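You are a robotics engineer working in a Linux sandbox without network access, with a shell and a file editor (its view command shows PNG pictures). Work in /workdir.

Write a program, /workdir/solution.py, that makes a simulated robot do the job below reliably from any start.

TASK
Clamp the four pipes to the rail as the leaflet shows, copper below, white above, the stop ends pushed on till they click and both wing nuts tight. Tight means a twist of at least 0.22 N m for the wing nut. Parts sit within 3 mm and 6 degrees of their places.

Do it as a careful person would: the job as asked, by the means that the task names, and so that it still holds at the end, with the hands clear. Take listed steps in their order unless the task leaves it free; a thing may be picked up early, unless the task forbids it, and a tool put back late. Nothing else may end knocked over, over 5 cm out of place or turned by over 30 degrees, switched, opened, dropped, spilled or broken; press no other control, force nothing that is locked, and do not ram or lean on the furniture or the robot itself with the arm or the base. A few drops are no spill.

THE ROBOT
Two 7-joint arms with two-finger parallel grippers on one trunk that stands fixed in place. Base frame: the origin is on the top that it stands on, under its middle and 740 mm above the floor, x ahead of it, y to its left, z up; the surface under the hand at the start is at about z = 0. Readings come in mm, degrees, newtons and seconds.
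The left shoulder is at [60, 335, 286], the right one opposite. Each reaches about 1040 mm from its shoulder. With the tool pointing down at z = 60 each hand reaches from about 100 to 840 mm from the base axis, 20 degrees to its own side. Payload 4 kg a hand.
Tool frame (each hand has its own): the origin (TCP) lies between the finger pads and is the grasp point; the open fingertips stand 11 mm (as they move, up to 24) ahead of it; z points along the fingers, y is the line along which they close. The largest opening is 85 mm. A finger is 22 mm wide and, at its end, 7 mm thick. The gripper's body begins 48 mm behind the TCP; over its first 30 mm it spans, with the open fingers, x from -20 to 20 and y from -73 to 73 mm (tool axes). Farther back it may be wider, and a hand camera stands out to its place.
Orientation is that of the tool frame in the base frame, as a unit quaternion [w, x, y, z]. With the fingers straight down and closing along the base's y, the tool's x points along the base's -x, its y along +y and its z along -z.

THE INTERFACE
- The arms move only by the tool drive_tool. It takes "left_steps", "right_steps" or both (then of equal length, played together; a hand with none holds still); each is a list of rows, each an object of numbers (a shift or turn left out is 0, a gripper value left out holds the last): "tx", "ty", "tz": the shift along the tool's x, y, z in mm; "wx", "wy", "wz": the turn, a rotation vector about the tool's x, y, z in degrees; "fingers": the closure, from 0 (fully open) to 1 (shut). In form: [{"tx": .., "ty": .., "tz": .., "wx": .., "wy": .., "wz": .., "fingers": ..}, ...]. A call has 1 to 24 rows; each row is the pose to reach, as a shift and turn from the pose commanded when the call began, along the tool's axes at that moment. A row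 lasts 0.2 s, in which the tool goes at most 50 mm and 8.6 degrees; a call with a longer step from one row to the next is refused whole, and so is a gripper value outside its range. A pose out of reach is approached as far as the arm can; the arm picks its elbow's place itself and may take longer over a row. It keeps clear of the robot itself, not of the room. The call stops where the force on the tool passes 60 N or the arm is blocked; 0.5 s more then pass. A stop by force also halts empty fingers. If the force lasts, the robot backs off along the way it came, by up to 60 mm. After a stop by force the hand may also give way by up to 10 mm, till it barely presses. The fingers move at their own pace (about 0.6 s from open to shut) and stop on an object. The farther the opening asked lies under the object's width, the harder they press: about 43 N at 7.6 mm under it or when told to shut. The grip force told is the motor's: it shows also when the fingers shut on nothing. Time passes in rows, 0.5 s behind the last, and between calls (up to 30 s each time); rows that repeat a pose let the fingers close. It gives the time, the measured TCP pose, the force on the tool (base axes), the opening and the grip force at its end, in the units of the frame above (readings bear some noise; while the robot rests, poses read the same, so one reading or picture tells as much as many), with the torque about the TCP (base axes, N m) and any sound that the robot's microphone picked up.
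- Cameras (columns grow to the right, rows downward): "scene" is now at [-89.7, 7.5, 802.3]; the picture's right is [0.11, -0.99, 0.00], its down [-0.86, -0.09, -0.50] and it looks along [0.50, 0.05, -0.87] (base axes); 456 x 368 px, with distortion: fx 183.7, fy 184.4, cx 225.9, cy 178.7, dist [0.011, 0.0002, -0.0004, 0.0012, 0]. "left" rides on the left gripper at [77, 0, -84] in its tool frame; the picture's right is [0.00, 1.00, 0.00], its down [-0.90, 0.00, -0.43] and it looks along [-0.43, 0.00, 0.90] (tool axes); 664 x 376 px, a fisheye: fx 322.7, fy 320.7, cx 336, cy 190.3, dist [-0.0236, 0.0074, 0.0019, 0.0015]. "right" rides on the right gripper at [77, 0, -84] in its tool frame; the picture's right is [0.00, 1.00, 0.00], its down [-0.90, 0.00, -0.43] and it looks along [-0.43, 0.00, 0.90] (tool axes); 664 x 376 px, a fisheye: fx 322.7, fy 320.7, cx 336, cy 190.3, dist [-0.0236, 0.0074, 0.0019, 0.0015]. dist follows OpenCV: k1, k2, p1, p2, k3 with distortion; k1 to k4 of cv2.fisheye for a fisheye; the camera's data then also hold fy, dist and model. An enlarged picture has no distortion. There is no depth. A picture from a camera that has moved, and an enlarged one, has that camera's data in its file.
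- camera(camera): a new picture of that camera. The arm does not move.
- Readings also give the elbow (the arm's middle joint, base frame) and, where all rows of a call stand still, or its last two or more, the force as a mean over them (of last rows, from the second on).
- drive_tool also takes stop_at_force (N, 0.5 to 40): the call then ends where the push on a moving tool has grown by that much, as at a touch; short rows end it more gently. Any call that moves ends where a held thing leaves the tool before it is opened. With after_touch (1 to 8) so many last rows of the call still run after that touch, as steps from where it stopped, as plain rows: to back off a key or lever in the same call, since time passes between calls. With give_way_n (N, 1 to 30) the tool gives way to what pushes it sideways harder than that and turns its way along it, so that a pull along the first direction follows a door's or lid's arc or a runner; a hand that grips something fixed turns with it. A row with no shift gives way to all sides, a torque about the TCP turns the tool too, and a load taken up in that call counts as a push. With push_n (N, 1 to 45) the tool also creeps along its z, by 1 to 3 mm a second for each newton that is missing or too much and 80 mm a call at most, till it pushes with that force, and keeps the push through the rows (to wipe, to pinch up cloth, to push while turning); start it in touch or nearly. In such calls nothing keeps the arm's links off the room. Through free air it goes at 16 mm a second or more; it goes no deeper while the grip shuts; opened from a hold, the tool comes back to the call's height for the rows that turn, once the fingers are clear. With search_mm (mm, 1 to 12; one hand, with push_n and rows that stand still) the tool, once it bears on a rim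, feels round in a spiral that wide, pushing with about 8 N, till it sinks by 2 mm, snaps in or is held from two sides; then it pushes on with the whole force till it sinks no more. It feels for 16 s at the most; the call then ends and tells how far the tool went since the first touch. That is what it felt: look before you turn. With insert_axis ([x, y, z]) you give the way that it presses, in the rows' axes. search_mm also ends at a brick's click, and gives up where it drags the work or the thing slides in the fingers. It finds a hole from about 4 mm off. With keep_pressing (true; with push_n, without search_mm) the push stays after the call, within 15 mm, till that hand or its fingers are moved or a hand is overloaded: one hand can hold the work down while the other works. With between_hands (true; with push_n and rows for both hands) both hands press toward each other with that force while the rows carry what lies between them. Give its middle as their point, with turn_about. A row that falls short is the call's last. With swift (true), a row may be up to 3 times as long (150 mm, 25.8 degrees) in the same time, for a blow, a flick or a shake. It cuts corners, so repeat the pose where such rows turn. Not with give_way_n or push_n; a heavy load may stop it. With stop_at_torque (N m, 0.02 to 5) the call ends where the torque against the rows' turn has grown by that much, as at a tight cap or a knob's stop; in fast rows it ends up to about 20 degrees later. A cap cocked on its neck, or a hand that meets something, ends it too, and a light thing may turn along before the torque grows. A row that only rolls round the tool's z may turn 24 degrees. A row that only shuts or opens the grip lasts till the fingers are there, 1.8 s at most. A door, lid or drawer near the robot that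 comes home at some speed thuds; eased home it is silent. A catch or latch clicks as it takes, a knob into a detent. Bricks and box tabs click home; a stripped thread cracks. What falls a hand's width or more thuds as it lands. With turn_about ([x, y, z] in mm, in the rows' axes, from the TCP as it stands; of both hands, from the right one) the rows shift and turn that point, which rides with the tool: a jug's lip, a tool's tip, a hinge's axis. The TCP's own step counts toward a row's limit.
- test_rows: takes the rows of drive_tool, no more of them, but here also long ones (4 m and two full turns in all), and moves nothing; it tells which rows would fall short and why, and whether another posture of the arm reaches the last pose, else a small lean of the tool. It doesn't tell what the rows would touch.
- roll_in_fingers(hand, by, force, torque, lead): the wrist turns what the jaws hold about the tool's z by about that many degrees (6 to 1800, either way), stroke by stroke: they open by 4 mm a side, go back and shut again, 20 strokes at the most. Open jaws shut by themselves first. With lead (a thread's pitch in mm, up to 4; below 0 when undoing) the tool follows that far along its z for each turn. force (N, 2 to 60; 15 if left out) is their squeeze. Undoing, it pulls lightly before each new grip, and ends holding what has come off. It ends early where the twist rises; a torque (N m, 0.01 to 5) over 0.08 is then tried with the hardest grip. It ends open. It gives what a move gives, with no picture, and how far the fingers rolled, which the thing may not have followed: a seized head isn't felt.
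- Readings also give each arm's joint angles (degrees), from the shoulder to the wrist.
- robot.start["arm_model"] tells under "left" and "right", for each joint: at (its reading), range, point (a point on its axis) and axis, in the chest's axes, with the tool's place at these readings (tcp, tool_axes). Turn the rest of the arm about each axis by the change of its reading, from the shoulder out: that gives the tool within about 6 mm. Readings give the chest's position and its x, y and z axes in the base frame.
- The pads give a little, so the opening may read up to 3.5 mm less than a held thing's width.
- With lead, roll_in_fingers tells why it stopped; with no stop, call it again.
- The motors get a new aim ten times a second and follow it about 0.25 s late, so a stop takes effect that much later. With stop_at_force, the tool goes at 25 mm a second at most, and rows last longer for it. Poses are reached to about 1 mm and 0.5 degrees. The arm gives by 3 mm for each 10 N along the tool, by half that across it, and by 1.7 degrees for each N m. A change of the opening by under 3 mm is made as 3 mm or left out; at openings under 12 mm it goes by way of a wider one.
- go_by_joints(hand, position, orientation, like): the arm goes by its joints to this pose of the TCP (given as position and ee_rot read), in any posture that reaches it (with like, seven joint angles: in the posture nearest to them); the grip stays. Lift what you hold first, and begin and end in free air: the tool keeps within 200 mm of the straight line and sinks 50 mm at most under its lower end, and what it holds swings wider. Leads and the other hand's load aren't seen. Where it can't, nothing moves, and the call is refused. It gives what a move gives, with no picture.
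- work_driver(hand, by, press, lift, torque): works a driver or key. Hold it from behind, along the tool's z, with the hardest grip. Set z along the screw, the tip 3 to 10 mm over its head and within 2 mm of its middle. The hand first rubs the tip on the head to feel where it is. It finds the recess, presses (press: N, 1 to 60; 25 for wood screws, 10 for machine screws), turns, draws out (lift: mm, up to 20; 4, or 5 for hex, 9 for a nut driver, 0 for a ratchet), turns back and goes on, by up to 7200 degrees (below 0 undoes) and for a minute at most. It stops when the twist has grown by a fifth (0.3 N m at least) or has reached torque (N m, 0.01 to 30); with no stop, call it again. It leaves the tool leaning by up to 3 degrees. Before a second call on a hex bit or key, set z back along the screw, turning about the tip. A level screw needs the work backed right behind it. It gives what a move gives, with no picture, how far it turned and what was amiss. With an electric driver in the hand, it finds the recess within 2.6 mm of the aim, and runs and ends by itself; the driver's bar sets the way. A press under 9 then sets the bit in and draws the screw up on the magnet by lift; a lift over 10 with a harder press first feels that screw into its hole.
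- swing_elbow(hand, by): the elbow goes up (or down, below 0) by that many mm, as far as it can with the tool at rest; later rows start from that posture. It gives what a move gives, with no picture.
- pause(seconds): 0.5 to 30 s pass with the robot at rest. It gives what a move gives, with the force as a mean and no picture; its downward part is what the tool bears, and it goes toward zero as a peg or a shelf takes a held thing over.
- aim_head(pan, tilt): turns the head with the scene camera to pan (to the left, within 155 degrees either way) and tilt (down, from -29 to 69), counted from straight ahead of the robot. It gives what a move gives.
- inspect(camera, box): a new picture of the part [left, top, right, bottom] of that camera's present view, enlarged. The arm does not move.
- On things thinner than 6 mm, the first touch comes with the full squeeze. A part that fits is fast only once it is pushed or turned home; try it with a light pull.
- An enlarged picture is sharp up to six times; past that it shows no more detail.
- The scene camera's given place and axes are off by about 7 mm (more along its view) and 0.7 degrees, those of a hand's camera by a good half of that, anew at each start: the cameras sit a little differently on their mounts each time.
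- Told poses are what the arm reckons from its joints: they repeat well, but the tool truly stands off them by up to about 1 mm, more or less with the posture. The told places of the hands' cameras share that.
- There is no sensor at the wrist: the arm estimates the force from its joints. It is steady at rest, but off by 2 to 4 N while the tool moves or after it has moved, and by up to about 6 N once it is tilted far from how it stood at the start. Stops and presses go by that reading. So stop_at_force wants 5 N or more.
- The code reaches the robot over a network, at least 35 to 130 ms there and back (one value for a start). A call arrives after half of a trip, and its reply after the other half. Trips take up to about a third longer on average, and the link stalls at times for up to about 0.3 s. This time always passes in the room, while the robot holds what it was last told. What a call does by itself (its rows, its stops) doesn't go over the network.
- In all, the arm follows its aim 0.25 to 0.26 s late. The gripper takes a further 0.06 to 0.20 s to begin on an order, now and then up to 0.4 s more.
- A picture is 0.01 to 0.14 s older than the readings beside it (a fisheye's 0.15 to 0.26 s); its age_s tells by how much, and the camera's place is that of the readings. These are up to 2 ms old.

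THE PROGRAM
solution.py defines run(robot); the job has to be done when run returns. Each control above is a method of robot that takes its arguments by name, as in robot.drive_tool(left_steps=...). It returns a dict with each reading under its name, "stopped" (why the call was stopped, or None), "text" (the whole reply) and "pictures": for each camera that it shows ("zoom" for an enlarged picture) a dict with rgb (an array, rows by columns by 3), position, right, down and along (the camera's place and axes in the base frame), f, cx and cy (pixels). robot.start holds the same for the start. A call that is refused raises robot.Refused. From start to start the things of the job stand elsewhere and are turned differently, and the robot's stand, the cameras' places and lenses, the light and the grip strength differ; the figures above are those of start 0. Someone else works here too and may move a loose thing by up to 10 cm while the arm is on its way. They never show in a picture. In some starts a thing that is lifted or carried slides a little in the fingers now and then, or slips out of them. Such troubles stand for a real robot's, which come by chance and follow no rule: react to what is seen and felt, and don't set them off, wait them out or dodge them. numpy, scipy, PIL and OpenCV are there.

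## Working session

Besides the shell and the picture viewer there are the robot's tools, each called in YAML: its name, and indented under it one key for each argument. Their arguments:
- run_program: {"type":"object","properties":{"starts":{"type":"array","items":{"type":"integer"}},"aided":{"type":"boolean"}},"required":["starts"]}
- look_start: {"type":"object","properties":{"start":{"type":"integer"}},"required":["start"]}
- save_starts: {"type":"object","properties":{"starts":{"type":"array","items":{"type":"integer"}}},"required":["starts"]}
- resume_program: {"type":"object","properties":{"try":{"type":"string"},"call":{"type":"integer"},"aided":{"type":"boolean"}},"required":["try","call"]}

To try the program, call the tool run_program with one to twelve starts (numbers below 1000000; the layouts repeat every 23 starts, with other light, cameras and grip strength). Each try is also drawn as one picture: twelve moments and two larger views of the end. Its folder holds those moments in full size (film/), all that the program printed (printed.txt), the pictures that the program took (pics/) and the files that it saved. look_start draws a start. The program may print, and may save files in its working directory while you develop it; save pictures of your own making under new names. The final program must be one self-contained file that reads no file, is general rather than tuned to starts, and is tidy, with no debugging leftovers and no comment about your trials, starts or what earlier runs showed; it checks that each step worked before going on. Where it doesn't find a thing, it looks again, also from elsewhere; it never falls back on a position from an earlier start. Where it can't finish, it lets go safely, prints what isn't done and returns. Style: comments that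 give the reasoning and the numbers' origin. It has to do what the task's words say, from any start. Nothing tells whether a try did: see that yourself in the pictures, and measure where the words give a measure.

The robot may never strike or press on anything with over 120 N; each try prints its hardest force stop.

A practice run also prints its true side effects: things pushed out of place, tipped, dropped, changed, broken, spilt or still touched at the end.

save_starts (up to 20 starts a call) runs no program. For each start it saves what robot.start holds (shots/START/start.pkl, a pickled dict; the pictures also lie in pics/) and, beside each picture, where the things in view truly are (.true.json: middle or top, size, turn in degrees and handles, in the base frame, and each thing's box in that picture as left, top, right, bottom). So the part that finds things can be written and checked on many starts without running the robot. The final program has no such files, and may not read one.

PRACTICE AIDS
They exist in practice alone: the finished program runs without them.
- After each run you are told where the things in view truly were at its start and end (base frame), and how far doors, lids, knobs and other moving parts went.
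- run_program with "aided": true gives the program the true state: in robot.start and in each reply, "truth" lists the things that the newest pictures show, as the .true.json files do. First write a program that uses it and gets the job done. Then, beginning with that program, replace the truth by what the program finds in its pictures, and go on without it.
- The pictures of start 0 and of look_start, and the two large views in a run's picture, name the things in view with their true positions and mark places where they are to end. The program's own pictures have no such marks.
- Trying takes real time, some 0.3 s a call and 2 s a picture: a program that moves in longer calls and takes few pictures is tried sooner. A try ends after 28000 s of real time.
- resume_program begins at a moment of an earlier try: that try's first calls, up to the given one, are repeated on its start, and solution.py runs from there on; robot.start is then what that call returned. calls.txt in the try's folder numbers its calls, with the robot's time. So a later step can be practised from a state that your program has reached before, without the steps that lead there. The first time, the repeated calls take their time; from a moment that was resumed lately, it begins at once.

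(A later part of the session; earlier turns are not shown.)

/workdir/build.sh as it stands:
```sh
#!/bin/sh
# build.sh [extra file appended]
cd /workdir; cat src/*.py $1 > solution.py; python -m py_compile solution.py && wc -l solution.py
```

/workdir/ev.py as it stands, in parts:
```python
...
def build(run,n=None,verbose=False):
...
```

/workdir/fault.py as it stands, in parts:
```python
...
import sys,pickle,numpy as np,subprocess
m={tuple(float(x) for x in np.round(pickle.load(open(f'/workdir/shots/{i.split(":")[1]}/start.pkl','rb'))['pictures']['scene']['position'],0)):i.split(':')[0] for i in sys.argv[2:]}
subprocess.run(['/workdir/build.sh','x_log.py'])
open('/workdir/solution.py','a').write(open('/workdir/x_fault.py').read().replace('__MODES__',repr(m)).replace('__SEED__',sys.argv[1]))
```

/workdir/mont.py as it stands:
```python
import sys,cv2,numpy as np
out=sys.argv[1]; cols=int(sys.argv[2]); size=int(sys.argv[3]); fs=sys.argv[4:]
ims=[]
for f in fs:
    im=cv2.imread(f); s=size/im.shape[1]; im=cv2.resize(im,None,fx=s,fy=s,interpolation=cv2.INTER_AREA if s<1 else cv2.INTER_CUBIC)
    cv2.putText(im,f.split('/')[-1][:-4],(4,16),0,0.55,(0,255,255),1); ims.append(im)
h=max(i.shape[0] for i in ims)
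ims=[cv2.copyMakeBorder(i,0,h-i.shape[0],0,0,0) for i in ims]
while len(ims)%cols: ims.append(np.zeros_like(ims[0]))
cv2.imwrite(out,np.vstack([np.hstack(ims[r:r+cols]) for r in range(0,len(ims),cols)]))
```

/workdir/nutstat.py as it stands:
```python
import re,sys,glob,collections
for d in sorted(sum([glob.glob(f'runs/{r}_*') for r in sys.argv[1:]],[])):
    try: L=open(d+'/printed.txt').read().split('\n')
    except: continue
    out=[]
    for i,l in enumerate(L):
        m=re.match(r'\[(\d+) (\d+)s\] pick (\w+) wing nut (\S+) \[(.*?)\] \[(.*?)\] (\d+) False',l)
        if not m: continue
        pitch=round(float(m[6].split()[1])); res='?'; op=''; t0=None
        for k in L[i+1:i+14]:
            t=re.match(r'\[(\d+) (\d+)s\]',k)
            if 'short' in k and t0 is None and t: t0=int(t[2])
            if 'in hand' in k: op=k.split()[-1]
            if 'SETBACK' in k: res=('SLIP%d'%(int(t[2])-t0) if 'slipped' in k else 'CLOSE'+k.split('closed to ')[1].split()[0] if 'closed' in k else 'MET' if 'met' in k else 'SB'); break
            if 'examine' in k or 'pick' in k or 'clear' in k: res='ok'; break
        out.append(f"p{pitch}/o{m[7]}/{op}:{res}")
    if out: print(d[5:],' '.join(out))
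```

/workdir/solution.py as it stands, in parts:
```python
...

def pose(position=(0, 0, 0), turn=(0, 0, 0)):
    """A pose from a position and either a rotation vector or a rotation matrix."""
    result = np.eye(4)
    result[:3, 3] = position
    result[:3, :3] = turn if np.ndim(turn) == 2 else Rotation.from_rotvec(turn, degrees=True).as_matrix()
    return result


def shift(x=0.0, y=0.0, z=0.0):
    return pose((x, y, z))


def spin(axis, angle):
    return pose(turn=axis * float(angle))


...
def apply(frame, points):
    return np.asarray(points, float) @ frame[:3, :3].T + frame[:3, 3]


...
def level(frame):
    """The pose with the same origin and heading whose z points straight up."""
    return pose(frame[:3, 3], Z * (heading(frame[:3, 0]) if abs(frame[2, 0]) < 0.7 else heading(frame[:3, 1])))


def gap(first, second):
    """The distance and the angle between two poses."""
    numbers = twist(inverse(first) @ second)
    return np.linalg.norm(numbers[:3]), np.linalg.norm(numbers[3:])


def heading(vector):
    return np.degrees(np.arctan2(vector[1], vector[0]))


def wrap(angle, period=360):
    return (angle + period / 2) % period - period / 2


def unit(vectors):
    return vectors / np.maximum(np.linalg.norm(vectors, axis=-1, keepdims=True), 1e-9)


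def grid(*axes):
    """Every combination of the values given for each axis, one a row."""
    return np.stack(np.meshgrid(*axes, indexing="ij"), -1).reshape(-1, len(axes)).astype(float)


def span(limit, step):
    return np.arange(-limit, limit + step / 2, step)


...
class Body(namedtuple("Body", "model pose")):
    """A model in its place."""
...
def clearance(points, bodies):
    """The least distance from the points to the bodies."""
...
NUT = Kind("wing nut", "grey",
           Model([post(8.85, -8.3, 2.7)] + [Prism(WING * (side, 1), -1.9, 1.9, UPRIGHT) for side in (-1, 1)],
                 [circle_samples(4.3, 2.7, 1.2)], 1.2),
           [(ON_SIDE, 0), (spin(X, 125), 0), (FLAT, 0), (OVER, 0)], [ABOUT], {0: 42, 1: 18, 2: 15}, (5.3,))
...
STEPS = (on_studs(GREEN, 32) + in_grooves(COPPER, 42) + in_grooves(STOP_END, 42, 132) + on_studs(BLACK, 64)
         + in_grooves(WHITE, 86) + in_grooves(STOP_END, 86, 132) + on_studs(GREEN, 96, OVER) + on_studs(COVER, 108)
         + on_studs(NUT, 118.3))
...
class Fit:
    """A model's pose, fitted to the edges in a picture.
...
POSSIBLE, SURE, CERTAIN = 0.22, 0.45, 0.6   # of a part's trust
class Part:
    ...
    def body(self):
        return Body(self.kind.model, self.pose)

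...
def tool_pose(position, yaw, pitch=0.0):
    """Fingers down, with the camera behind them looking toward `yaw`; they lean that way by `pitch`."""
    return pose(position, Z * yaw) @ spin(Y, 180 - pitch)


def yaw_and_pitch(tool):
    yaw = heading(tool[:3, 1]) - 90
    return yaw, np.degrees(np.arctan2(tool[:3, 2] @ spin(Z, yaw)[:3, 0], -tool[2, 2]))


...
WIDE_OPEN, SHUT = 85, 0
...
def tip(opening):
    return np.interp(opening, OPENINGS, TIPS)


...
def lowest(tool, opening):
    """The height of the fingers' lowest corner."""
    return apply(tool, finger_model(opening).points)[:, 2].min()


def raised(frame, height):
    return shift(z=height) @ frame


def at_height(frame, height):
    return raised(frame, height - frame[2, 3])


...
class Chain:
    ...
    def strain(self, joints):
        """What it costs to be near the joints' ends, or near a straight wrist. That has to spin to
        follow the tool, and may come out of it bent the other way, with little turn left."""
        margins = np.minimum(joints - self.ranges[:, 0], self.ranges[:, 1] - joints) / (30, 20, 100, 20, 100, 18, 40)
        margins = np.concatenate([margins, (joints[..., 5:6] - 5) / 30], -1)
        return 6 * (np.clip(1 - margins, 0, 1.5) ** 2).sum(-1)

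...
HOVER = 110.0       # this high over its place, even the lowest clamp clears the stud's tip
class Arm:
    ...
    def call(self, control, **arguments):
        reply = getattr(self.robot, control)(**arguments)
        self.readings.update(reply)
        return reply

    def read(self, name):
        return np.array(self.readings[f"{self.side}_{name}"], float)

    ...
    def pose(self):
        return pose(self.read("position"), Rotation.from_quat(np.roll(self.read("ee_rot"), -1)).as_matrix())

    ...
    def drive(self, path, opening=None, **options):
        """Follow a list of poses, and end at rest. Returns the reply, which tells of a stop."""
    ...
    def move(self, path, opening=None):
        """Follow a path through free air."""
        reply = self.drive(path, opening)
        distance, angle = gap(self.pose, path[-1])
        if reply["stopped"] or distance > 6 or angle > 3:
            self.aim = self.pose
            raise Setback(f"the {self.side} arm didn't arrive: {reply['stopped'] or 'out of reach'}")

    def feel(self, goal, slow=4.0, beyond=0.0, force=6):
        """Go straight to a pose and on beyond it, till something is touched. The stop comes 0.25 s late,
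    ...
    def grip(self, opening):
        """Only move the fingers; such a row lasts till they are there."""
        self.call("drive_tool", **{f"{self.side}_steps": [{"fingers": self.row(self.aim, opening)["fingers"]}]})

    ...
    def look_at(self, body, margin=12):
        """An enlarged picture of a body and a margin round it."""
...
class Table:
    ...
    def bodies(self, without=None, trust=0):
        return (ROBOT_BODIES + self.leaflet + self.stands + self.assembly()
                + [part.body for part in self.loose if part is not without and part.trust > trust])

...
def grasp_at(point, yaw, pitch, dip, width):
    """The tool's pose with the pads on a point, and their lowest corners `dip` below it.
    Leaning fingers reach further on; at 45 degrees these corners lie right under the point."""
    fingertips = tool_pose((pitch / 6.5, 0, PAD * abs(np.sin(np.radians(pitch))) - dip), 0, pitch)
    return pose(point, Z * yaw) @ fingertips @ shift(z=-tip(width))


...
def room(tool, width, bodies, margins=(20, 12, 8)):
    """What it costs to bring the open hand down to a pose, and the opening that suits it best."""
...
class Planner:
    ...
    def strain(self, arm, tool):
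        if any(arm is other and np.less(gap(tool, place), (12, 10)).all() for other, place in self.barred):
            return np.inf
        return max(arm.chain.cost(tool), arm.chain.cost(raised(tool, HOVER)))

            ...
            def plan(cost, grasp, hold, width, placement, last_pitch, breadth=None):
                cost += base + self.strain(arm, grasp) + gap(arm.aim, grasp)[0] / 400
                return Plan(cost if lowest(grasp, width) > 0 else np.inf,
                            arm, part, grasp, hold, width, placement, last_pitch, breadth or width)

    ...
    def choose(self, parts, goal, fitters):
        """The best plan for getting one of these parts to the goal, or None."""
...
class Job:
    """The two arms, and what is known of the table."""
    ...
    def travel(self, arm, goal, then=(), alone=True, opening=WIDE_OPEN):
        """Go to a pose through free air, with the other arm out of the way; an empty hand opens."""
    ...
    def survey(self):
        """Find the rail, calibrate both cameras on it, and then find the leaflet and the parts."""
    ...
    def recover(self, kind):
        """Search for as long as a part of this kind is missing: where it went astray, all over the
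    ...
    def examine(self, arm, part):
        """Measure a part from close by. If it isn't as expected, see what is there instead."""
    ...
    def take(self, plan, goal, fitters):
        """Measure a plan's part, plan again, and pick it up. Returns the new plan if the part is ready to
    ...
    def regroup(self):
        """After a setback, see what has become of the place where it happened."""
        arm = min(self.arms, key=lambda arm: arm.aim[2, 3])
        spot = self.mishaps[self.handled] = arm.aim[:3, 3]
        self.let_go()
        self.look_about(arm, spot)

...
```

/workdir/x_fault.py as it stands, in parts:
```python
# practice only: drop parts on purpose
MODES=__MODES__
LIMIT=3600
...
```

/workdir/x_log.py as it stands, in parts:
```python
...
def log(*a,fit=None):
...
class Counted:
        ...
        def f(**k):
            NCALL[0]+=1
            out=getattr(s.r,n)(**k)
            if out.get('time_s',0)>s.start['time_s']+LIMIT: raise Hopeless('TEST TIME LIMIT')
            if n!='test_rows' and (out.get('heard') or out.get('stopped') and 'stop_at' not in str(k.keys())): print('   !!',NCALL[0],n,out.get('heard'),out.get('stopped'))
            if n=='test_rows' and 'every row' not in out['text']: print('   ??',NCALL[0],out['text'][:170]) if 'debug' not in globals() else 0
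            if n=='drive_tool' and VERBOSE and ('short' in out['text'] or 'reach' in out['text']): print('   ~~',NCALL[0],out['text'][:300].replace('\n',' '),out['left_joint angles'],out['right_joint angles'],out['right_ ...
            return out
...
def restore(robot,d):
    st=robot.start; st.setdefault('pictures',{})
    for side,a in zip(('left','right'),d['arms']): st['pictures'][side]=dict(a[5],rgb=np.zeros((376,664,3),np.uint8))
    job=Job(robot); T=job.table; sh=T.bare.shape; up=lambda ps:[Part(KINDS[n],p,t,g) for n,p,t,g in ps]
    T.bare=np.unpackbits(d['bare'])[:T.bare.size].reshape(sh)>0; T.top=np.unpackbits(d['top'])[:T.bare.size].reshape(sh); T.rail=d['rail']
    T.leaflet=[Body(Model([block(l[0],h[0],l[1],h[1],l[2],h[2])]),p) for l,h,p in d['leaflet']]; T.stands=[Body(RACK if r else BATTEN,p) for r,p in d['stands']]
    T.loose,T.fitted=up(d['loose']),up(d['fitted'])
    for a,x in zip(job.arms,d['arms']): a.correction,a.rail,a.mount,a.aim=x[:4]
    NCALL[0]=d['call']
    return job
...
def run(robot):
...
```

View /workdir/m.png

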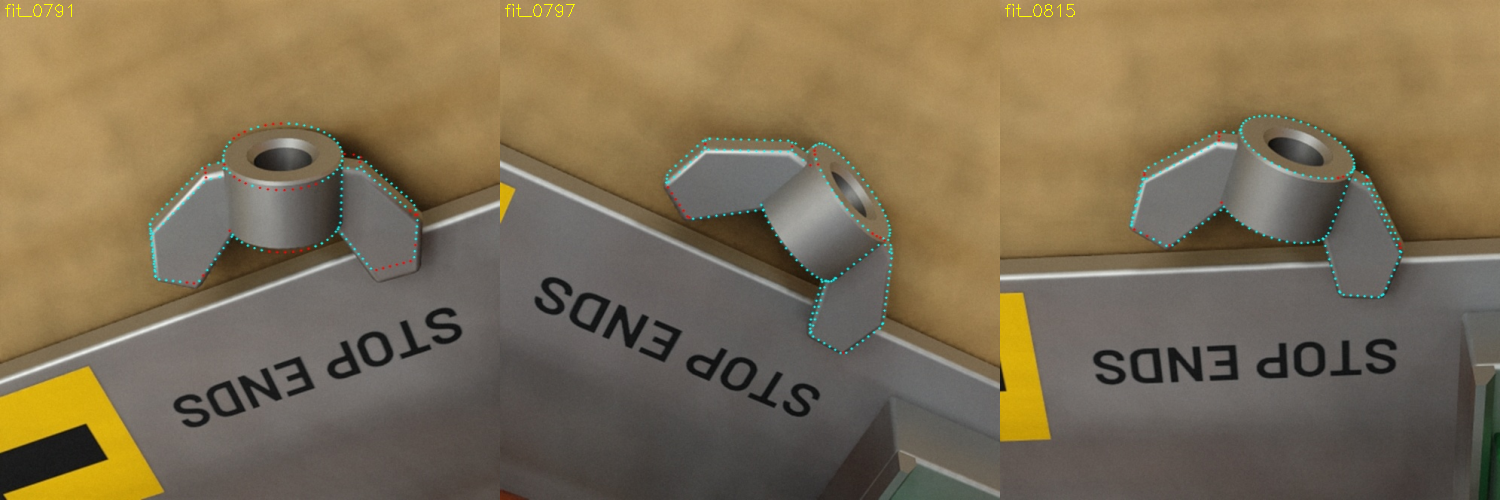

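```bash
cd /workdir
cat > x_nut2.py <<'E'

# practice only: how to take a rolled nut
LIMIT=1300
MODES=__MODES__
def debug(robot):
    key=tuple(np.round(robot.start['pictures']['scene']['position'],0)); mode=MODES.get(key,'R')
    robot=Counted(robot); JOB[0]=job=Job(robot); job.survey(); T=job.table; log('MODE',mode)
    LY=NUT.rests[0]; UP=STEPS[17][1]; n=0
    def spare(p): return clearance(p.body.points,T.bodies(p,SURE))-abs(np.linalg.norm(p.pose[:2,3]-(450,0)))/20
    def inhand(arm,place):
        pic=arm.look_at(Body(NUT.model,place),15)
        return Fit(pic,NUT.model,place,level(place),[3,3,2,8,15,5],[arm.fingers],grid(span(3,1.5),span(3,1.5),[0],[0],span(30,10),[0]))
    while job.arms[0].readings['time_s']<1150:
        try:
            nuts=[p for p in T.loose if p.kind is NUT and p.trust>SURE]
            if not nuts: job.recover(NUT); continue
            part=max(nuts,key=lambda p:spare(p)+50*(p.trust==1))
            if part.stray or abs(part.pose[2,2])>0.3:
                goal=LY if part.pose[2,2]>0.3 else UP
                log('STATE',round(np.degrees(np.arccos(part.pose[2,2]))),part.stray)
                job.take(job.planner.choose([part],goal,()),goal,()); continue
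            def best(point,dip,width,margins):
                c=[(job.planner.strain(a,g)+room(g,width,T.bodies(part,SURE),margins)[0]+gap(a.aim,g)[0]/100+gap(a.aim,g)[1]/100,a,g) for a in job.arms for f in (90,-90)
                   for g in [grasp_at(point,heading(part.pose[:3,0])+f,0,dip,width)]]
                return min(c,key=lambda e:e[0])
            c,arm,g=best(apply(part.pose,(0,0,6)),8.2,42,(20,))
            if c>6:
                log('move it',c); job.take(job.planner.choose([part],LY,()),LY,()); continue
            job.travel(arm,raised(g,HOVER),opening=62)
            if not job.examine(arm,part): continue
            if abs(part.pose[2,2])>0.3: continue
            roll=np.degrees(np.arcsin(part.pose[2,0])); yaw=yaw_and_pitch(g)[0]
            yaw=min([heading(part.pose[:3,0])+f for f in (90,-90)],key=lambda y:abs(wrap(y-yaw)))
            if abs(roll)<12:
                side=(-1)**n; p=grasp_at(apply(part.pose,(0,0,1))+side*unit(part.pose[:3,0]*(1,1,0))*21,yaw,0,-3+6,1)
                arm.move([raised(p,30)],0); arm.grip(0); arm.feel(p,slow=8,force=5); arm.move([raised(p,40)]); log('ROLLED IT',roll); continue
            n+=1
            if mode=='P':
                back,h=[(18,7.3),(17,7.3),(18,8.3),(16,8.0)][n%4]
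                p=at_height(grasp_at(apply(part.pose,(0,0,back)),yaw,0,0,26),h+tip(26))
                arm.move([raised(p,25)],26); s=arm.feel(p,slow=11,force=5); F=arm.read('wrist_force'); arm.move([raised(p,25)]); arm.move([raised(g,HOVER)],70)
                old=part.pose; part.pose=pose(old[:3,3]*(1,1,0),Z*heading(old[:3,0]))@NUT.rests[1]; part.guesses=[old]
                ok=job.examine(arm,part)
                log('PRESS',back,h,round(roll),s,F,ok,round(np.degrees(np.arccos(part.pose[2,2]))),(part.pose-old)[:3,3])
                continue
            rho=(12,8,15)[n%3]
            frame=pose(apply(part.pose,(0,0,5)),Z*yaw); sgn=np.sign(roll*(part.pose[:3,0]@frame[:3,1]))
            g=frame@spin(X,sgn*rho)@tool_pose((0,0,0),0,0); g=g@shift(z=(lowest(g,42)-0.6)/-g[2,2])
            arm.move([raised(g,25)],52); sinking=lowest(g,52)-lowest(g,42)
            s=arm.feel(raised(g,-sinking-0.5),beyond=3,force=5); arm.move([at_height(arm.aim,arm.pose[2,3]+sinking+0.3)])
            arm.grip(39); o0=float(arm.read('width')); arm.grip(SHUT); o1=float(arm.read('width')); g=arm.aim; arm.drive([raised(g,15)]*3)
            f1=inhand(arm,raised(part.pose,15))
            if arm.opening>38: arm.call('pause',seconds=25)
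            o2=float(arm.read('width')); f=inhand(arm,raised(part.pose,15))
            log('TRIAL',rho,round(roll),s,o0,o1,o2,np.degrees(np.arcsin(f1.pose[2,0])),np.degrees(np.arcsin(f.pose[2,0])),f.support,fit=f)
            arm.feel(raised(g,0.3),force=5); arm.grip(54); arm.move([raised(g,60)])
        except Setback as e:
            log('SETBACK',e); job.regroup()
        except Hopeless as e:
            log('HOPELESS',e); return
E
cat > exp.py <<'E'
# exp.py file mode:start ... : build an experiment
import sys,pickle,numpy as np,subprocess
m={tuple(float(x) for x in np.round(pickle.load(open(f'/workdir/shots/{i.split(":")[1]}/start.pkl','rb'))['pictures']['scene']['position'],0)):i.split(':')[0] for i in sys.argv[2:]}
subprocess.run(['/workdir/build.sh','x_log.py'])
open('/workdir/solution.py','a').write(open('/workdir/'+sys.argv[1]).read().replace('__MODES__',repr(m)))
E
python exp.py x_nut2.py P:2 P:15 && python -m py_compile solution.py
```

```text
2317 solution.py
```

run_program:
  starts: [0,6,2,15]

```text
start 0: the program ran to its end; ended at 1152 s after 450 calls; force stops 0; side effects: none; picture: runs/042_start0/film.png
truly, at the start (base frame, mm): green clamp half middle [205.0, 333.0, 10.0], turned 32.0 degrees; black middle clamp middle [217.0, -49.0, 22.0], turned 135.0 degrees; green clamp half middle [130.0, 1.0, 10.0], turned 160.0 degrees; clamp cover plate middle [318.0, 222.0, 16.0], turned 112.0 degrees; green clamp half middle [233.0, 76.0, 10.0], turned 139.0 degrees; black middle clamp middle [279.0, -191.0, 22.0], turned 153.0 degrees; green clamp half middle [107.0, 99.0, 10.0], turned 121.0 degrees; clamp cover plate middle [293.0, 285.0, 16.0], turned 112.0 degrees; copper pipe length middle [592.0, -220.0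, 25.0], turned 161.0 degrees; copper pipe length middle [649.0, -239.0, 25.0], turned 161.0 degrees; white pipe length middle [706.0, -259.0, 25.0], turned 161.0 degrees; white pipe length middle [762.0, -278.0, 25.0], turned 161.0 degrees; wing nut middle [456.0, 177.0, 9.0], turned 128.0 degrees; wing nut middle [532.0, -48.0, 9.0], turned 58.0 degrees; pipe stop end middle [437.0, 79.0, 14.0], turned -179.0 degrees; pipe stop end middle [542.0, 88.0, 14.0], turned 120.0 degrees
truly, at the end (base frame, mm): green clamp half middle [205.0, 333.0, 10.0], turned 32.0 degrees; black middle clamp middle [217.0, -49.0, 22.0], turned 135.0 degrees; green clamp half middle [130.0, 1.0, 10.0], turned 160.0 degrees; clamp cover plate middle [318.0, 222.0, 16.0], turned 112.0 degrees; green clamp half middle [233.0, 76.0, 10.0], turned 139.0 degrees; black middle clamp middle [279.0, -191.0, 22.0], turned 153.0 degrees; green clamp half middle [107.0, 99.0, 10.0], turned 121.0 degrees; clamp cover plate middle [293.0, 285.0, 16.0], turned 112.0 degrees; copper pipe length middle [592.0, -220.0, 25.0], turned 161.0 degrees; copper pipe length middle [649.0, -239.0, 25.0], turned 161.0 degrees; white pipe length middle [706.0, -259.0, 25.0], turned 161.0 degrees; white pipe length middle [762.0, -278.0, 25.0], turned 161.0 degrees; wing nut middle [450.0, 178.0, 9.0], turned 138.0 degrees; wing nut middle [532.0, -48.0, 9.0], turned 58.0 degrees; pipe stop end middle [437.0, 79.0, 14.0], turned -179.0 degrees; pipe stop end middle [542.0, 88.0, 14.0], turned 120.0 degrees
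 -0.08  0.23  1.52]
[177 424s] TRIAL 15 -18 -0.9 41.9 41.9 41.9 -17.63 -17.48 0.98
[183 430s] examine wing nut 0.92 [-0.2  -0.06 -0.6  -0.19  0.58 -1.01]
[192 464s] TRIAL 12 -19 -0.4 42.5 42.5 42.5 -19.41 -19.63 0.98
[198 470s] examine wing nut 0.93 [-0.29 -0.1  -0.56 -0.02  0.05 -0.61]
[207 505s] TRIAL 8 -20 -0.62 41.9 41.9 41.9 -19.62 -19.68 0.98
[213 510s] examine wing nut 0.92 [-0.15 -0.05 -0.35 -0.36  0.98  0.26]
[222 545s] TRIAL 15 -20 -0.99 41.9 41.9 41.9 -15.31 -15.32 0.98
[228 551s] examine wing nut 0.92 [ 1.09  0.39  0.05 -0.27  0.76  0.22]
[237 585s] TRIAL 12 -19 -0.89 42.5 42.5 42.5 -17.12 -17.16 0.98
[243 590s] examine wing nut 0.93 [-0.27 -0.1  -0.15 -0.1   0.28 -0.42]
[252 624s] TRIAL 8 -20 -0.41 41.9 41.9 41.9 -18.99 -19.02 0.99
[258 630s] examine wing nut 0.92 [ 0.7   0.26 -0.07 -0.17  0.48 -0.2 ]
[267 664s] TRIAL 15 -20 -0.7 41.9 41.9 41.9 -17.47 -17.51 0.99
[273 670s] examine wing nut 0.92 [-0.56 -0.2  -0.12 -0.05  0.15  0.13]
[282 704s] TRIAL 12 -20 -1.0 42.5 42.5 42.5 -18.37 -18.47 0.98
[288 710s] examine wing nut 0.91 [-0.09 -0.03 -0.16 -0.1   0.27  0.37]
[297 744s] TRIAL 8 -20 -0.32 41.9 41.9 41.9 -18.97 -19.05 0.99
[303 751s] examine wing nut 0.91 [ 0.12  0.05 -0.29  0.04 -0.11  1.07]
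[312 786s] TRIAL 15 -19 -1.1 41.9 41.9 41.9 -17.02 -17.01 0.98
[318 792s] examine wing nut 0.91 [ 0.58  0.2  -0.82 -0.33  1.   -1.57]
[327 826s] TRIAL 12 -20 -0.7 41.9 41.9 41.9 -18.45 -18.66 0.99
[333 832s] examine wing nut 0.92 [-0.75 -0.28 -0.    0.11 -0.31  0.09]
[342 867s] TRIAL 8 -20 -0.51 41.9 41.9 41.9 -19.26 -19.2 0.98
[348 872s] examine wing nut 0.93 [-0.03 -0.01  0.61 -0.33  0.92 -0.27]
[357 907s] TRIAL 15 -20 -0.9 41.9 41.9 41.9 -18.3 -18.3 0.98
[363 913s] examine wing nut 0.91 [ 0.86  0.32 -0.29  0.02 -0.06  1.54]
[372 947s] TRIAL 12 -19 -0.8 42.5 42.5 42.5 -18.37 -18.38 0.98
[378 952s] examine wing nut 0.91 [-1.55 -0.53  0.11 -0.41  1.2  -1.16]
[387 986s] TRIAL 8 -20 -0.32 41.9 41.9 41.9 -19.17 -19.2 0.98
[393 992s] examine wing nut 0.93 [-0.11 -0.04 -0.36  0.28 -0.77  0.33]
[402 1027s] TRIAL 15 -20 -0.7 41.9 41.9 41.9 -17.57 -17.54 0.99
[408 1032s] examine wing nut 0.92 [-0.2  -0.07  0.1  -0.12  0.33 -0.14]
[417 1067s] TRIAL 12 -20 -0.7 41.9 41.9 41.9 -19.31 -19.41 0.98
[423 1073s] examine wing nut 0.92 [-0.42 -0.15 -0.38  0.09 -0.26 -0.17]
[432 1107s] TRIAL 8 -20 -0.61 41.9 41.9 41.9 -19.25 -19.26 0.98
[438 1113s] examine wing nut 0.92 [ 0.21  0.08 -0.05 -0.02  0.05  0.12]
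[447 1148s] TRIAL 15 -20 -0.8 41.9 41.9 41.9 -14.83 -14.99 0.98

start 6: the program ran to its end; ended at 1182 s after 474 calls; force stops 0; side effects: none; picture: runs/042_start6/film.png
truly, at the start (base frame, mm): green clamp half middle [30.0, 174.0, 10.0], turned -47.0 degrees; black middle clamp middle [263.0, 28.0, 22.0], turned -143.0 degrees; green clamp half middle [131.0, -40.0, 10.0], turned 151.0 degrees; clamp cover plate middle [292.0, 123.0, 16.0], turned 105.0 degrees; green clamp half middle [420.0, 61.0, 10.0], turned -47.0 degrees; black middle clamp middle [342.0, -245.0, 22.0], turned -113.0 degrees; green clamp half middle [135.0, 80.0, 10.0], turned 135.0 degrees; clamp cover plate middle [274.0, 189.0, 16.0], turned 105.0 degrees; copper pipe length middle [577.0, -300.0, 25.0], turned 135.0 degrees; copper pipe length middle [620.0, -343.0, 25.0], turned 135.0 degrees; white pipe length middle [662.0, -385.0, 25.0], turned 135.0 degrees; white pipe length middle [704.0, -428.0, 25.0], turned 135.0 degrees; wing nut middle [426.0, 153.0, 9.0], turned -45.0 degrees; wing nut middle [325.0, 51.0, 9.0], turned 102.0 degrees; pipe stop end middle [388.0, -320.0, 14.0], turned 57.0 degrees; pipe stop end middle [314.0, -46.0, 14.0], turned 114.0 degrees
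truly, at the end (base frame, mm): green clamp half middle [30.0, 174.0, 10.0], turned -47.0 degrees; black middle clamp middle [263.0, 28.0, 22.0], turned -143.0 degrees; green clamp half middle [131.0, -40.0, 10.0], turned 151.0 degrees; clamp cover plate middle [292.0, 123.0, 16.0], turned 105.0 degrees; green clamp half middle [420.0, 61.0, 10.0], turned -47.0 degrees; black middle clamp middle [342.0, -245.0, 22.0], turned -113.0 degrees; green clamp half middle [135.0, 80.0, 10.0], turned 135.0 degrees; clamp cover plate middle [274.0, 189.0, 16.0], turned 105.0 degrees; copper pipe length middle [577.0, -300.0, 25.0], turned 135.0 degrees; copper pipe length middle [620.0, -343.0, 25.0], turned 135.0 degrees; white pipe length middle [662.0, -385.0, 25.0], turned 135.0 degrees; white pipe length middle [704.0, -428.0, 25.0], turned 135.0 degrees; wing nut middle [519.0, 18.0, 9.0], turned 164.0 degrees; wing nut middle [325.0, 51.0, 9.0], turned 102.0 degrees; pipe stop end middle [388.0, -320.0, 14.0], turned 57.0 degrees; pipe stop end middle [314.0, -46.0, 14.0], turned 114.0 degrees
.05  0.57 -0.05  0.15  0.13]
[216 503s] TRIAL 15 -19 -1.1 42.0 42.0 42.0 -17.67 -17.52 0.97
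[222 509s] examine wing nut 0.93 [ 0.11  0.04 -0.31 -0.13  0.36 -0.08]
[231 544s] TRIAL 12 -19 -0.8 42.0 42.0 42.0 -18.97 -19.19 0.95
[237 550s] examine wing nut 0.92 [-0.18 -0.06  0.34 -0.15  0.42 -0.02]
[246 584s] TRIAL 8 -19 -1.01 42.0 42.0 42.0 -18.5 -18.6 0.95
[252 590s] examine wing nut 0.92 [-0.04 -0.01  0.01 -0.12  0.34 -0.08]
[261 625s] TRIAL 15 -19 -1.0 42.0 42.0 42.0 -18.67 -18.64 0.95
[267 631s] examine wing nut 0.92 [-0.1  -0.03  0.32 -0.03  0.08 -0.05]
[276 666s] TRIAL 12 -19 -0.69 42.0 42.0 42.0 -18.9 -18.94 0.96
[282 673s] examine wing nut 0.93 [ 0.35  0.12 -0.39 -0.    0.01  0.1 ]
[291 708s] TRIAL 8 -19 -0.71 42.0 42.0 42.0 -18.72 -18.71 0.95
[297 713s] examine wing nut 0.93 [ 0.08  0.03  0.19 -0.09  0.27  0.18]
   !! 303 drive_tool None stopped in row 4 (left hand): the held thing left the tool; the commanded pose is now the measured one
[305 722s] TRIAL 15 -19 -0.89 42.0 42.0 9.5 -3.77 -31.64 0.19
[312 729s] examine wing nut 0.88 [-0.57 -0.21 13.2  -1.11  9.15  0.15]
[321 770s] TRIAL 12 -19 -0.6 42.0 42.0 42.0 -18.3 -19.23 0.94
[327 776s] examine wing nut 0.89 [-0.16 -0.04  0.34 -0.23  0.7   0.35]
[336 811s] TRIAL 8 -18 -0.81 42.0 42.0 42.0 -18.68 -18.72 0.95
[342 817s] examine wing nut 0.9 [ 0.14  0.06  0.34 -0.18  0.53  0.02]
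[351 852s] TRIAL 15 -18 -1.1 42.0 42.0 42.0 -17.98 -17.83 0.96
[357 858s] examine wing nut 0.9 [-1.04 -0.34  0.15 -0.09  0.28  0.13]
[366 893s] TRIAL 12 -18 -0.89 42.0 42.0 42.0 -19.17 -19.68 0.93
[372 899s] examine wing nut 0.89 [-0.05 -0.02 -0.28  0.14 -0.44 -0.16]
[381 933s] TRIAL 8 -18 -0.51 42.0 42.0 42.0 -18.21 -18.22 0.95
[387 939s] examine wing nut 0.9 [-0.24 -0.08  0.11 -0.03  0.09  0.1 ]
[396 974s] TRIAL 15 -18 -1.0 42.0 42.0 42.0 -18.57 -18.81 0.96
[402 980s] examine wing nut 0.92 [-0.05 -0.    0.44 -0.08  0.23 -0.14]
[411 1015s] TRIAL 12 -18 -0.9 42.0 42.0 42.0 -18.75 -18.81 0.94
[417 1021s] examine wing nut 0.89 [ 0.    0.01  0.27 -0.22  0.65  0.09]
[426 1056s] TRIAL 8 -18 -0.81 42.0 42.0 42.0 -17.96 -17.97 0.95
[432 1062s] examine wing nut 0.89 [-0.41 -0.14 -0.19  0.04 -0.13  0.09]
[441 1096s] TRIAL 15 -18 -0.9 42.0 42.0 42.0 -19.07 -19.32 0.95
[447 1102s] examine wing nut 0.87 [-0.47 -0.13  0.6  -0.17  0.53  0.07]
[456 1137s] TRIAL 12 -18 -0.9 42.0 42.0 42.0 -19.04 -19.0 0.95
[462 1143s] examine wing nut 0.9 [-0.18 -0.07 -0.4   0.04 -0.15 -0.33]
[471 1178s] TRIAL 8 -18 -0.62 42.0 42.0 42.0 -18.52 -17.91 0.95

start 2: the program crashed; ended at 1096 s after 709 calls; force stops 0; side effects: none; picture: runs/042_start2/film.png
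truly, at the start (base frame, mm): green clamp half middle [162.0, -9.0, 10.0], turned 128.0 degrees; black middle clamp middle [235.0, -81.0, 22.0], turned -169.0 degrees; green clamp half middle [128.0, 52.0, 10.0], turned 127.0 degrees; clamp cover plate middle [279.0, 124.0, 16.0], turned 109.0 degrees; green clamp half middle [306.0, 24.0, 10.0], turned 159.0 degrees; black middle clamp middle [495.0, 77.0, 22.0], turned 9.0 degrees; green clamp half middle [100.0, 170.0, 10.0], turned 122.0 degrees; clamp cover plate middle [257.0, 188.0, 16.0], turned 109.0 degrees; copper pipe length middle [643.0, -301.0, 25.0], turned 147.0 degrees; copper pipe length middle [693.0, -335.0, 25.0], turned 147.0 degrees; white pipe length middle [743.0, -368.0, 25.0], turned 147.0 degrees; white pipe length middle [793.0, -401.0, 25.0], turned 147.0 degrees; wing nut middle [315.0, -201.0, 9.0], turned -51.0 degrees; wing nut middle [197.0, 236.0, 9.0], turned -93.0 degrees; pipe stop end middle [548.0, -250.0, 14.0], turned 134.0 degrees; pipe stop end middle [757.0, -155.0, 14.0], turned 8.0 degrees
truly, at the end (base frame, mm): green clamp half middle [162.0, -9.0, 10.0], turned 128.0 degrees; black middle clamp middle [235.0, -81.0, 22.0], turned -169.0 degrees; green clamp half middle [128.0, 52.0, 10.0], turned 127.0 degrees; clamp cover plate middle [279.0, 124.0, 16.0], turned 109.0 degrees; green clamp half middle [306.0, 24.0, 10.0], turned 159.0 degrees; black middle clamp middle [495.0, 77.0, 22.0], turned 9.0 degrees; green clamp half middle [100.0, 170.0, 10.0], turned 122.0 degrees; clamp cover plate middle [257.0, 188.0, 16.0], turned 109.0 degrees; copper pipe length middle [643.0, -301.0, 25.0], turned 147.0 degrees; copper pipe length middle [693.0, -335.0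, 25.0], turned 147.0 degrees; white pipe length middle [743.0, -368.0, 25.0], turned 147.0 degrees; white pipe length middle [793.0, -401.0, 25.0], turned 147.0 degrees; wing nut middle [617.0, -68.0, 11.0], turned -30.0 degrees; wing nut middle [197.0, 236.0, 9.0], turned -93.0 degrees; pipe stop end middle [548.0, -250.0, 14.0], turned 134.0 degrees; pipe stop end middle [757.0, -155.0, 14.0], turned 8.0 degrees

[622 967s] examine wing nut 0.82 [ 0.36 -0.29 -0.41 -0.    0.02 -0.01]
[622 967s] pick left wing nut 18.27 [ 153.18 -209.8    23.2 ] [-180.19    0.  ] 52 False
[627 975s]   short 0.06 [ 0.9 -1.4  0.2]
   !! 630 drive_tool None stopped in row 4 (left hand): the held thing left the tool; the commanded pose is now the measured one
[630 978s] SETBACK the wing nut slipped out of the left hand
[637 984s] STATE 0 False
[642 992s] examine wing nut 0.94 [  -0.48    0.4    -0.      0.     -0.   -179.68]
[642 992s] pick left wing nut 6.93 [ 196.24 -198.23   24.19] [-11.72 -45.  ] 52 False
[648 1003s]   short 0.02 [-0.2  0.9 -3. ]
[651 1006s] SETBACK the left hand closed to 0 mm instead of 42
[658 1012s] STATE 0 False
[661 1016s] examine wing nut 0.92 [  0.63  -0.96   0.    -0.     0.   179.79]
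[661 1016s] pick left wing nut 6.77 [ 170.28 -243.64   24.19] [-186.44   45.  ] 52 False
[667 1029s]   short -0.08 [-0.9 -0.4 -1.5]
[670 1033s] set down 8.75 [ 160.   -210.      8.82] [ 30. -45.]
[674 1041s] in hand wing nut 0.95 [-1.13 -0.44  0.38  0.    1.22 -0.  ] 42
[677 1048s]   short 2.34 [-1.1 -1.4 -1.1]
[682 1052s] examine wing nut 0.92 [  2.6    0.     0.05  -0.     0.52 -18.05]
[688 1061s] examine wing nut 0.81 [-3.86  0.07  0.11 -0.   -0.79  0.55]
[688 1061s] PRESS 17 7.3 -18 0.61 [ 0.7 -2.  -0.1] True 125 [ 2.07 -3.26  0.02]
[688 1061s] STATE 125 False
[692 1068s] examine wing nut 0.96 [ 0.93  0.22  0.32 -0.   -0.36  0.25]
[692 1068s] pick left wing nut 8.11 [ 172.75 -203.26   24.19] [-150.86   45.  ] 52 False
[697 1076s]   short 0.22 [ 1.  -0.3 -2.4]
[700 1079s] set down 9.85 [615.  -70.    8.3] [ 60. -60.]
[705 1088s] in hand wing nut 0.94 [-1.28 -0.3   2.35  0.    7.96 -0.  ] 42
[707 1094s]   short -0.31 [ 0.7 -2.4 -0.4]
solution.py:2337: RuntimeWarning: invalid value encountered in arccos
  log('STATE',round(np.degrees(np.arccos(part.pose[2,2]))),part.stray)
Traceback (most recent call last):
  File "solution.py", line 2297, in run
    if "debug" in globals(): return debug(robot)
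                                    ~~~~~^^^^^^^
  File "solution.py", line 2337, in debug
    log('STATE',round(np.degrees(np.arccos(part.pose[2,2]))),part.stray)
                ~~~~~^^^^^^^^^^^^^^^^^^^^^^^^^^^^^^^^^^^^^^^
ValueError: cannot convert float NaN to integer

start 15: the program crashed; ended at 243 s after 145 calls; force stops 0; side effects: none; picture: runs/042_start15/film.png
truly, at the start (base frame, mm): green clamp half middle [351.0, -195.0, 10.0], turned 143.0 degrees; black middle clamp middle [286.0, 317.0, 22.0], turned -11.0 degrees; green clamp half middle [132.0, 113.0, 10.0], turned 124.0 degrees; clamp cover plate middle [222.0, 217.0, 16.0], turned 130.0 degrees; green clamp half middle [293.0, 83.0, 10.0], turned -148.0 degrees; black middle clamp middle [184.0, 5.0, 22.0], turned 157.0 degrees; green clamp half middle [74.0, 180.0, 10.0], turned 149.0 degrees; clamp cover plate middle [178.0, 269.0, 16.0], turned 130.0 degrees; copper pipe length middle [636.0, -188.0, 25.0], turned 123.0 degrees; copper pipe length middle [669.0, -238.0, 25.0], turned 123.0 degrees; white pipe length middle [702.0, -289.0, 25.0], turned 123.0 degrees; white pipe length middle [735.0, -339.0, 25.0], turned 123.0 degrees; wing nut middle [496.0, 49.0, 9.0], turned -80.0 degrees; wing nut middle [533.0, -11.0, 9.0], turned -128.0 degrees; pipe stop end middle [610.0, -6.0, 14.0], turned 10.0 degrees; pipe stop end middle [437.0, 108.0, 14.0], turned 66.0 degrees
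truly, at the end (base frame, mm): green clamp half middle [351.0, -195.0, 10.0], turned 143.0 degrees; black middle clamp middle [286.0, 317.0, 22.0], turned -11.0 degrees; green clamp half middle [132.0, 113.0, 10.0], turned 124.0 degrees; clamp cover plate middle [222.0, 217.0, 16.0], turned 130.0 degrees; green clamp half middle [293.0, 83.0, 10.0], turned -148.0 degrees; black middle clamp middle [184.0, 5.0, 22.0], turned 157.0 degrees; green clamp half middle [74.0, 180.0, 10.0], turned 149.0 degrees; clamp cover plate middle [178.0, 269.0, 16.0], turned 130.0 degrees; copper pipe length middle [636.0, -188.0, 25.0], turned 123.0 degrees; copper pipe length middle [669.0, -238.0, 25.0], turned 123.0 degrees; white pipe length middle [702.0, -289.0, 25.0], turned 123.0 degrees; white pipe length middle [735.0, -339.0, 25.0], turned 123.0 degrees; wing nut middle [511.0, 72.0, 11.0], turned -31.0 degrees; wing nut middle [533.0, -11.0, 9.0], turned -128.0 degrees; pipe stop end middle [610.0, -6.0, 14.0], turned 10.0 degrees; pipe stop end middle [437.0, 108.0, 14.0], turned 66.0 degrees
.0 [0. 0. 0. 0. 0. 0.]
[76 131s] stray wing nut [((0.85), (0.82)), ((0.85), (0.81)), ((0.85), (0.81)), ((0.84), (0.82)), ((0.84), (0.82))]
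[76 131s] STATE 110 True
[76 131s] pick left wing nut 1.41 [556.36  90.2   23.57] [-151.85    0.  ] 52 False
[81 154s]   short -0.9 [-0.1  0.7  0. ]
[84 158s] set down 6.4 [510.    70.     8.84] [-120.    19.5]
[87 164s] in hand wing nut 0.51 [ 1.89 -0.38 -2.7  -0.    3.45 -0.  ] 42
[89 169s]   short -0.08 [-1.3  2.1 -1.4]
[94 173s] examine wing nut 0.92 [-2.7   0.04  5.35 -0.    0.68 18.68]
[100 182s] examine wing nut 0.92 [  0.59  -0.83  -1.18 -34.32   6.15  18.23]
[100 182s] PRESS 17 7.3 19 1.81 [-2.  -0.2  2. ] True 90 [1.22 0.97 0.  ]
[103 184s] examine wing nut 0.92 [ 0.17 -0.05  0.44 -0.01 -0.03 -0.06]
[108 191s] examine wing nut 0.92 [  6.16  -0.43  -0.61 -34.45  -5.6  -16.97]
[108 191s] PRESS 18 8.3 19 1.8 [-1.4  0.4  2.6] True 90 [ 5.74 -2.35  0.  ]
[111 192s] examine wing nut 0.92 [-0.07 -0.02 -0.02  0.25 -0.8  -0.92]
[117 201s] examine wing nut 0.92 [ -6.11  -0.23  -0.32 -34.59   6.59  17.91]
[117 201s] PRESS 16 8.0 -19 2.11 [-0.9  0.4  4.2] True 90 [-5.09  3.41  0.  ]
[120 203s] examine wing nut 0.91 [-0.31  0.11  1.14  0.04  0.13 -0.31]
[126 212s] examine wing nut 0.87 [ 3.7   2.42  3.45 -0.   -0.5   0.35]
[126 212s] PRESS 18 7.3 18 0.81 [ 0.8  0.8 -0.2] True 125 [ 1.18 -5.49  0.  ]
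[126 212s] STATE 125 False
[130 219s] examine wing nut 0.88 [ 0.61  0.55  0.78 -0.   -0.29  0.2 ]
[130 219s] pick left wing nut 8.11 [500.22  48.94  24.19] [59.91 45.  ] 52 False
[135 227s]   short -0.58 [ 1.8 -1.2  0.8]
[138 230s] set down 9.92 [510.   70.    8.3] [ 60. -60.]
[141 235s] in hand wing nut 0.97 [-2.22  0.13  0.69  0.    1.28 -0.  ] 42
[143 240s]   short 1.09 [-1.  4. -1.]
solution.py:2337: RuntimeWarning: invalid value encountered in arccos
  log('STATE',round(np.degrees(np.arccos(part.pose[2,2]))),part.stray)
Traceback (most recent call last):
  File "solution.py", line 2297, in run
    if "debug" in globals(): return debug(robot)
                                    ~~~~~^^^^^^^
  File "solution.py", line 2337, in debug
    log('STATE',round(np.degrees(np.arccos(part.pose[2,2]))),part.stray)
                ~~~~~^^^^^^^^^^^^^^^^^^^^^^^^^^^^^^^^^^^^^^^
ValueError: cannot convert float NaN to integer
```

```bash
cd /workdir; grep -h TRIAL runs/042_*/printed.txt | awk '{v=$4; n[v]++; if($8<39) c[v]++; else if($9<39) l[v]++; else {d=$11-$10; if(d<0)d=-d; s[v]+=d}} END{for(k in n) print k,n[k],"closefail",c[k]+0,"holdfail",l[k]+0,"creep",s[k]/n[k]}'; grep -h "PRESS" runs/042_*/printed.txt | cut -c1-110; python nutstat.py 042; grep -h SETBACK runs/042_*/printed.txt
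```

```text
8 18 closefail 0 holdfail 0 creep 0.0883333
12 16 closefail 0 holdfail 0 creep 0.20625
15 17 closefail 0 holdfail 1 creep 0.0911765
[100 182s] PRESS 17 7.3 19 1.81 [-2.  -0.2  2. ] True 90 [1.22 0.97 0.  ]
[108 191s] PRESS 18 8.3 19 1.8 [-1.4  0.4  2.6] True 90 [ 5.74 -2.35  0.  ]
[117 201s] PRESS 16 8.0 -19 2.11 [-0.9  0.4  4.2] True 90 [-5.09  3.41  0.  ]
[126 212s] PRESS 18 7.3 18 0.81 [ 0.8  0.8 -0.2] True 125 [ 1.18 -5.49  0.  ]
[124 212s] PRESS 17 7.3 19 2.92 [-1.5  0.   3.2] True 90 [0.64 0.9  0.  ]
[132 221s] PRESS 18 8.3 18 2.01 [-0.9 -2.8  2.1] True 90 [ 3.31 -4.83  0.  ]
[140 230s] PRESS 16 8.0 -17 2.5 [-2.  -0.4  4.1] True 90 [ 0.95 -0.41  0.  ]
[149 241s] PRESS 18 7.3 -17 0.53 [ 0.5 -1.   0.1] True 125 [-3.4   1.02  0.02]
[239 378s] PRESS 17 7.3 -17 1.32 [ 0.5 -0.5  1.6] True 125 [-2.5  -3.87 -0.07]
[412 648s] PRESS 18 8.3 18 1.91 [-1.3 -1.8  0.9] True 92 [ 2.49 -6.1   0.  ]
[421 658s] PRESS 16 8.0 -17 2.71 [-0.6  0.3  6. ] True 92 [ 1.36 -0.3   0.  ]
[430 668s] PRESS 18 7.3 18 0.82 [-1.3 -1.8  1.7] True 125 [-2.71 -3.27 -0.07]
[688 1061s] PRESS 17 7.3 -18 0.61 [ 0.7 -2.  -0.1] True 125 [ 2.07 -3.26  0.02]
042_start15 p0/o52/42:ok p45/o52/42:?
042_start2 p0/o52/42:ok p0/o52/42:ok p0/o52/42:ok p0/o52/42:ok p0/o52/42:ok p0/o52/42:ok p0/o52/42:ok p0/o52/42:ok p0/o52/42:ok p0/o52/42:ok p0/o52/42:ok p0/o52/42:ok p0/o52/42:ok p0/o52/42:ok p0/o52/42:ok p0/o52/42:ok p0/o52/42:ok p0/o52/42:ok p0/o52/42:ok p0/o52/42:ok p0/o52/42:ok p0/o52/42:ok p0/o52/:SLIP3 p-45/o52/:CLOSE0 p45/o52/42:ok p45/o52/42:?
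042_start6 p15/o52/42:ok p45/o52/42:ok
[630 978s] SETBACK the wing nut slipped out of the left hand
[651 1006s] SETBACK the left hand closed to 0 mm instead of 42
```

```bash
cd /workdir && grep -n -A3 "^\[142 277s\] pick" runs/041_start44/printed.txt | cut -c1-160; grep -n -A3 "^\[141 251s\] pick" runs/041_start27/printed.txt | cut -c1-160; grep "pick.*black" runs/041_start27/printed.txt | cut -c1-130; ls runs/041_start44/pics | sed -n 25,45p | tr '\n' ' '; python mont.py m.png 2 600 runs/041_start44/fit_0142.jpg runs/041_start44/fit_0161.jpg
```

```text
30:[142 277s] pick right wing nut 21.8 [408.56  49.78  25.27] [-109.56   15.  ] 52 False
31-[148 290s]   short 3.25 [ 1.4  0.2 -1.1]
32-Setback: the right hand met something on its way to the wing nut.
33-[148 290s] SETBACK the right hand met something on its way to the wing nut
30:[141 251s] pick right black clamp 12.9 [242.56  -3.98  37.93] [-148.37    0.  ] 50 False
31-[146 258s]   short 26.07 [-0.1  1.6  0.7]
32-Setback: the right hand met something on its way to the black clamp.
33-[146 258s] SETBACK the right hand met something on its way to the black clamp
[141 251s] pick right black clamp 12.9 [242.56  -3.98  37.93] [-148.37    0.  ] 50 False
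[344 585s] pick right black clamp 1.27 [204.09 -44.06  47.96] [-148.07   15.  ] 50 True
[364 614s] pick right black clamp 1.28 [132.58 -15.56  47.96] [-148.07   15.  ] 50 True
044_zoom.json 044_zoom.png 052_zoom.json 052_zoom.png 056_zoom.json 056_zoom.png 059_zoom.json 059_zoom.png 064_zoom.json 064_zoom.png 068_left.json 068_left.png 072_left.json 072_left.png 076_left.json 076_left.png 079_left.json 079_left.png 083_left.json 083_left.png 089_right.json 
```

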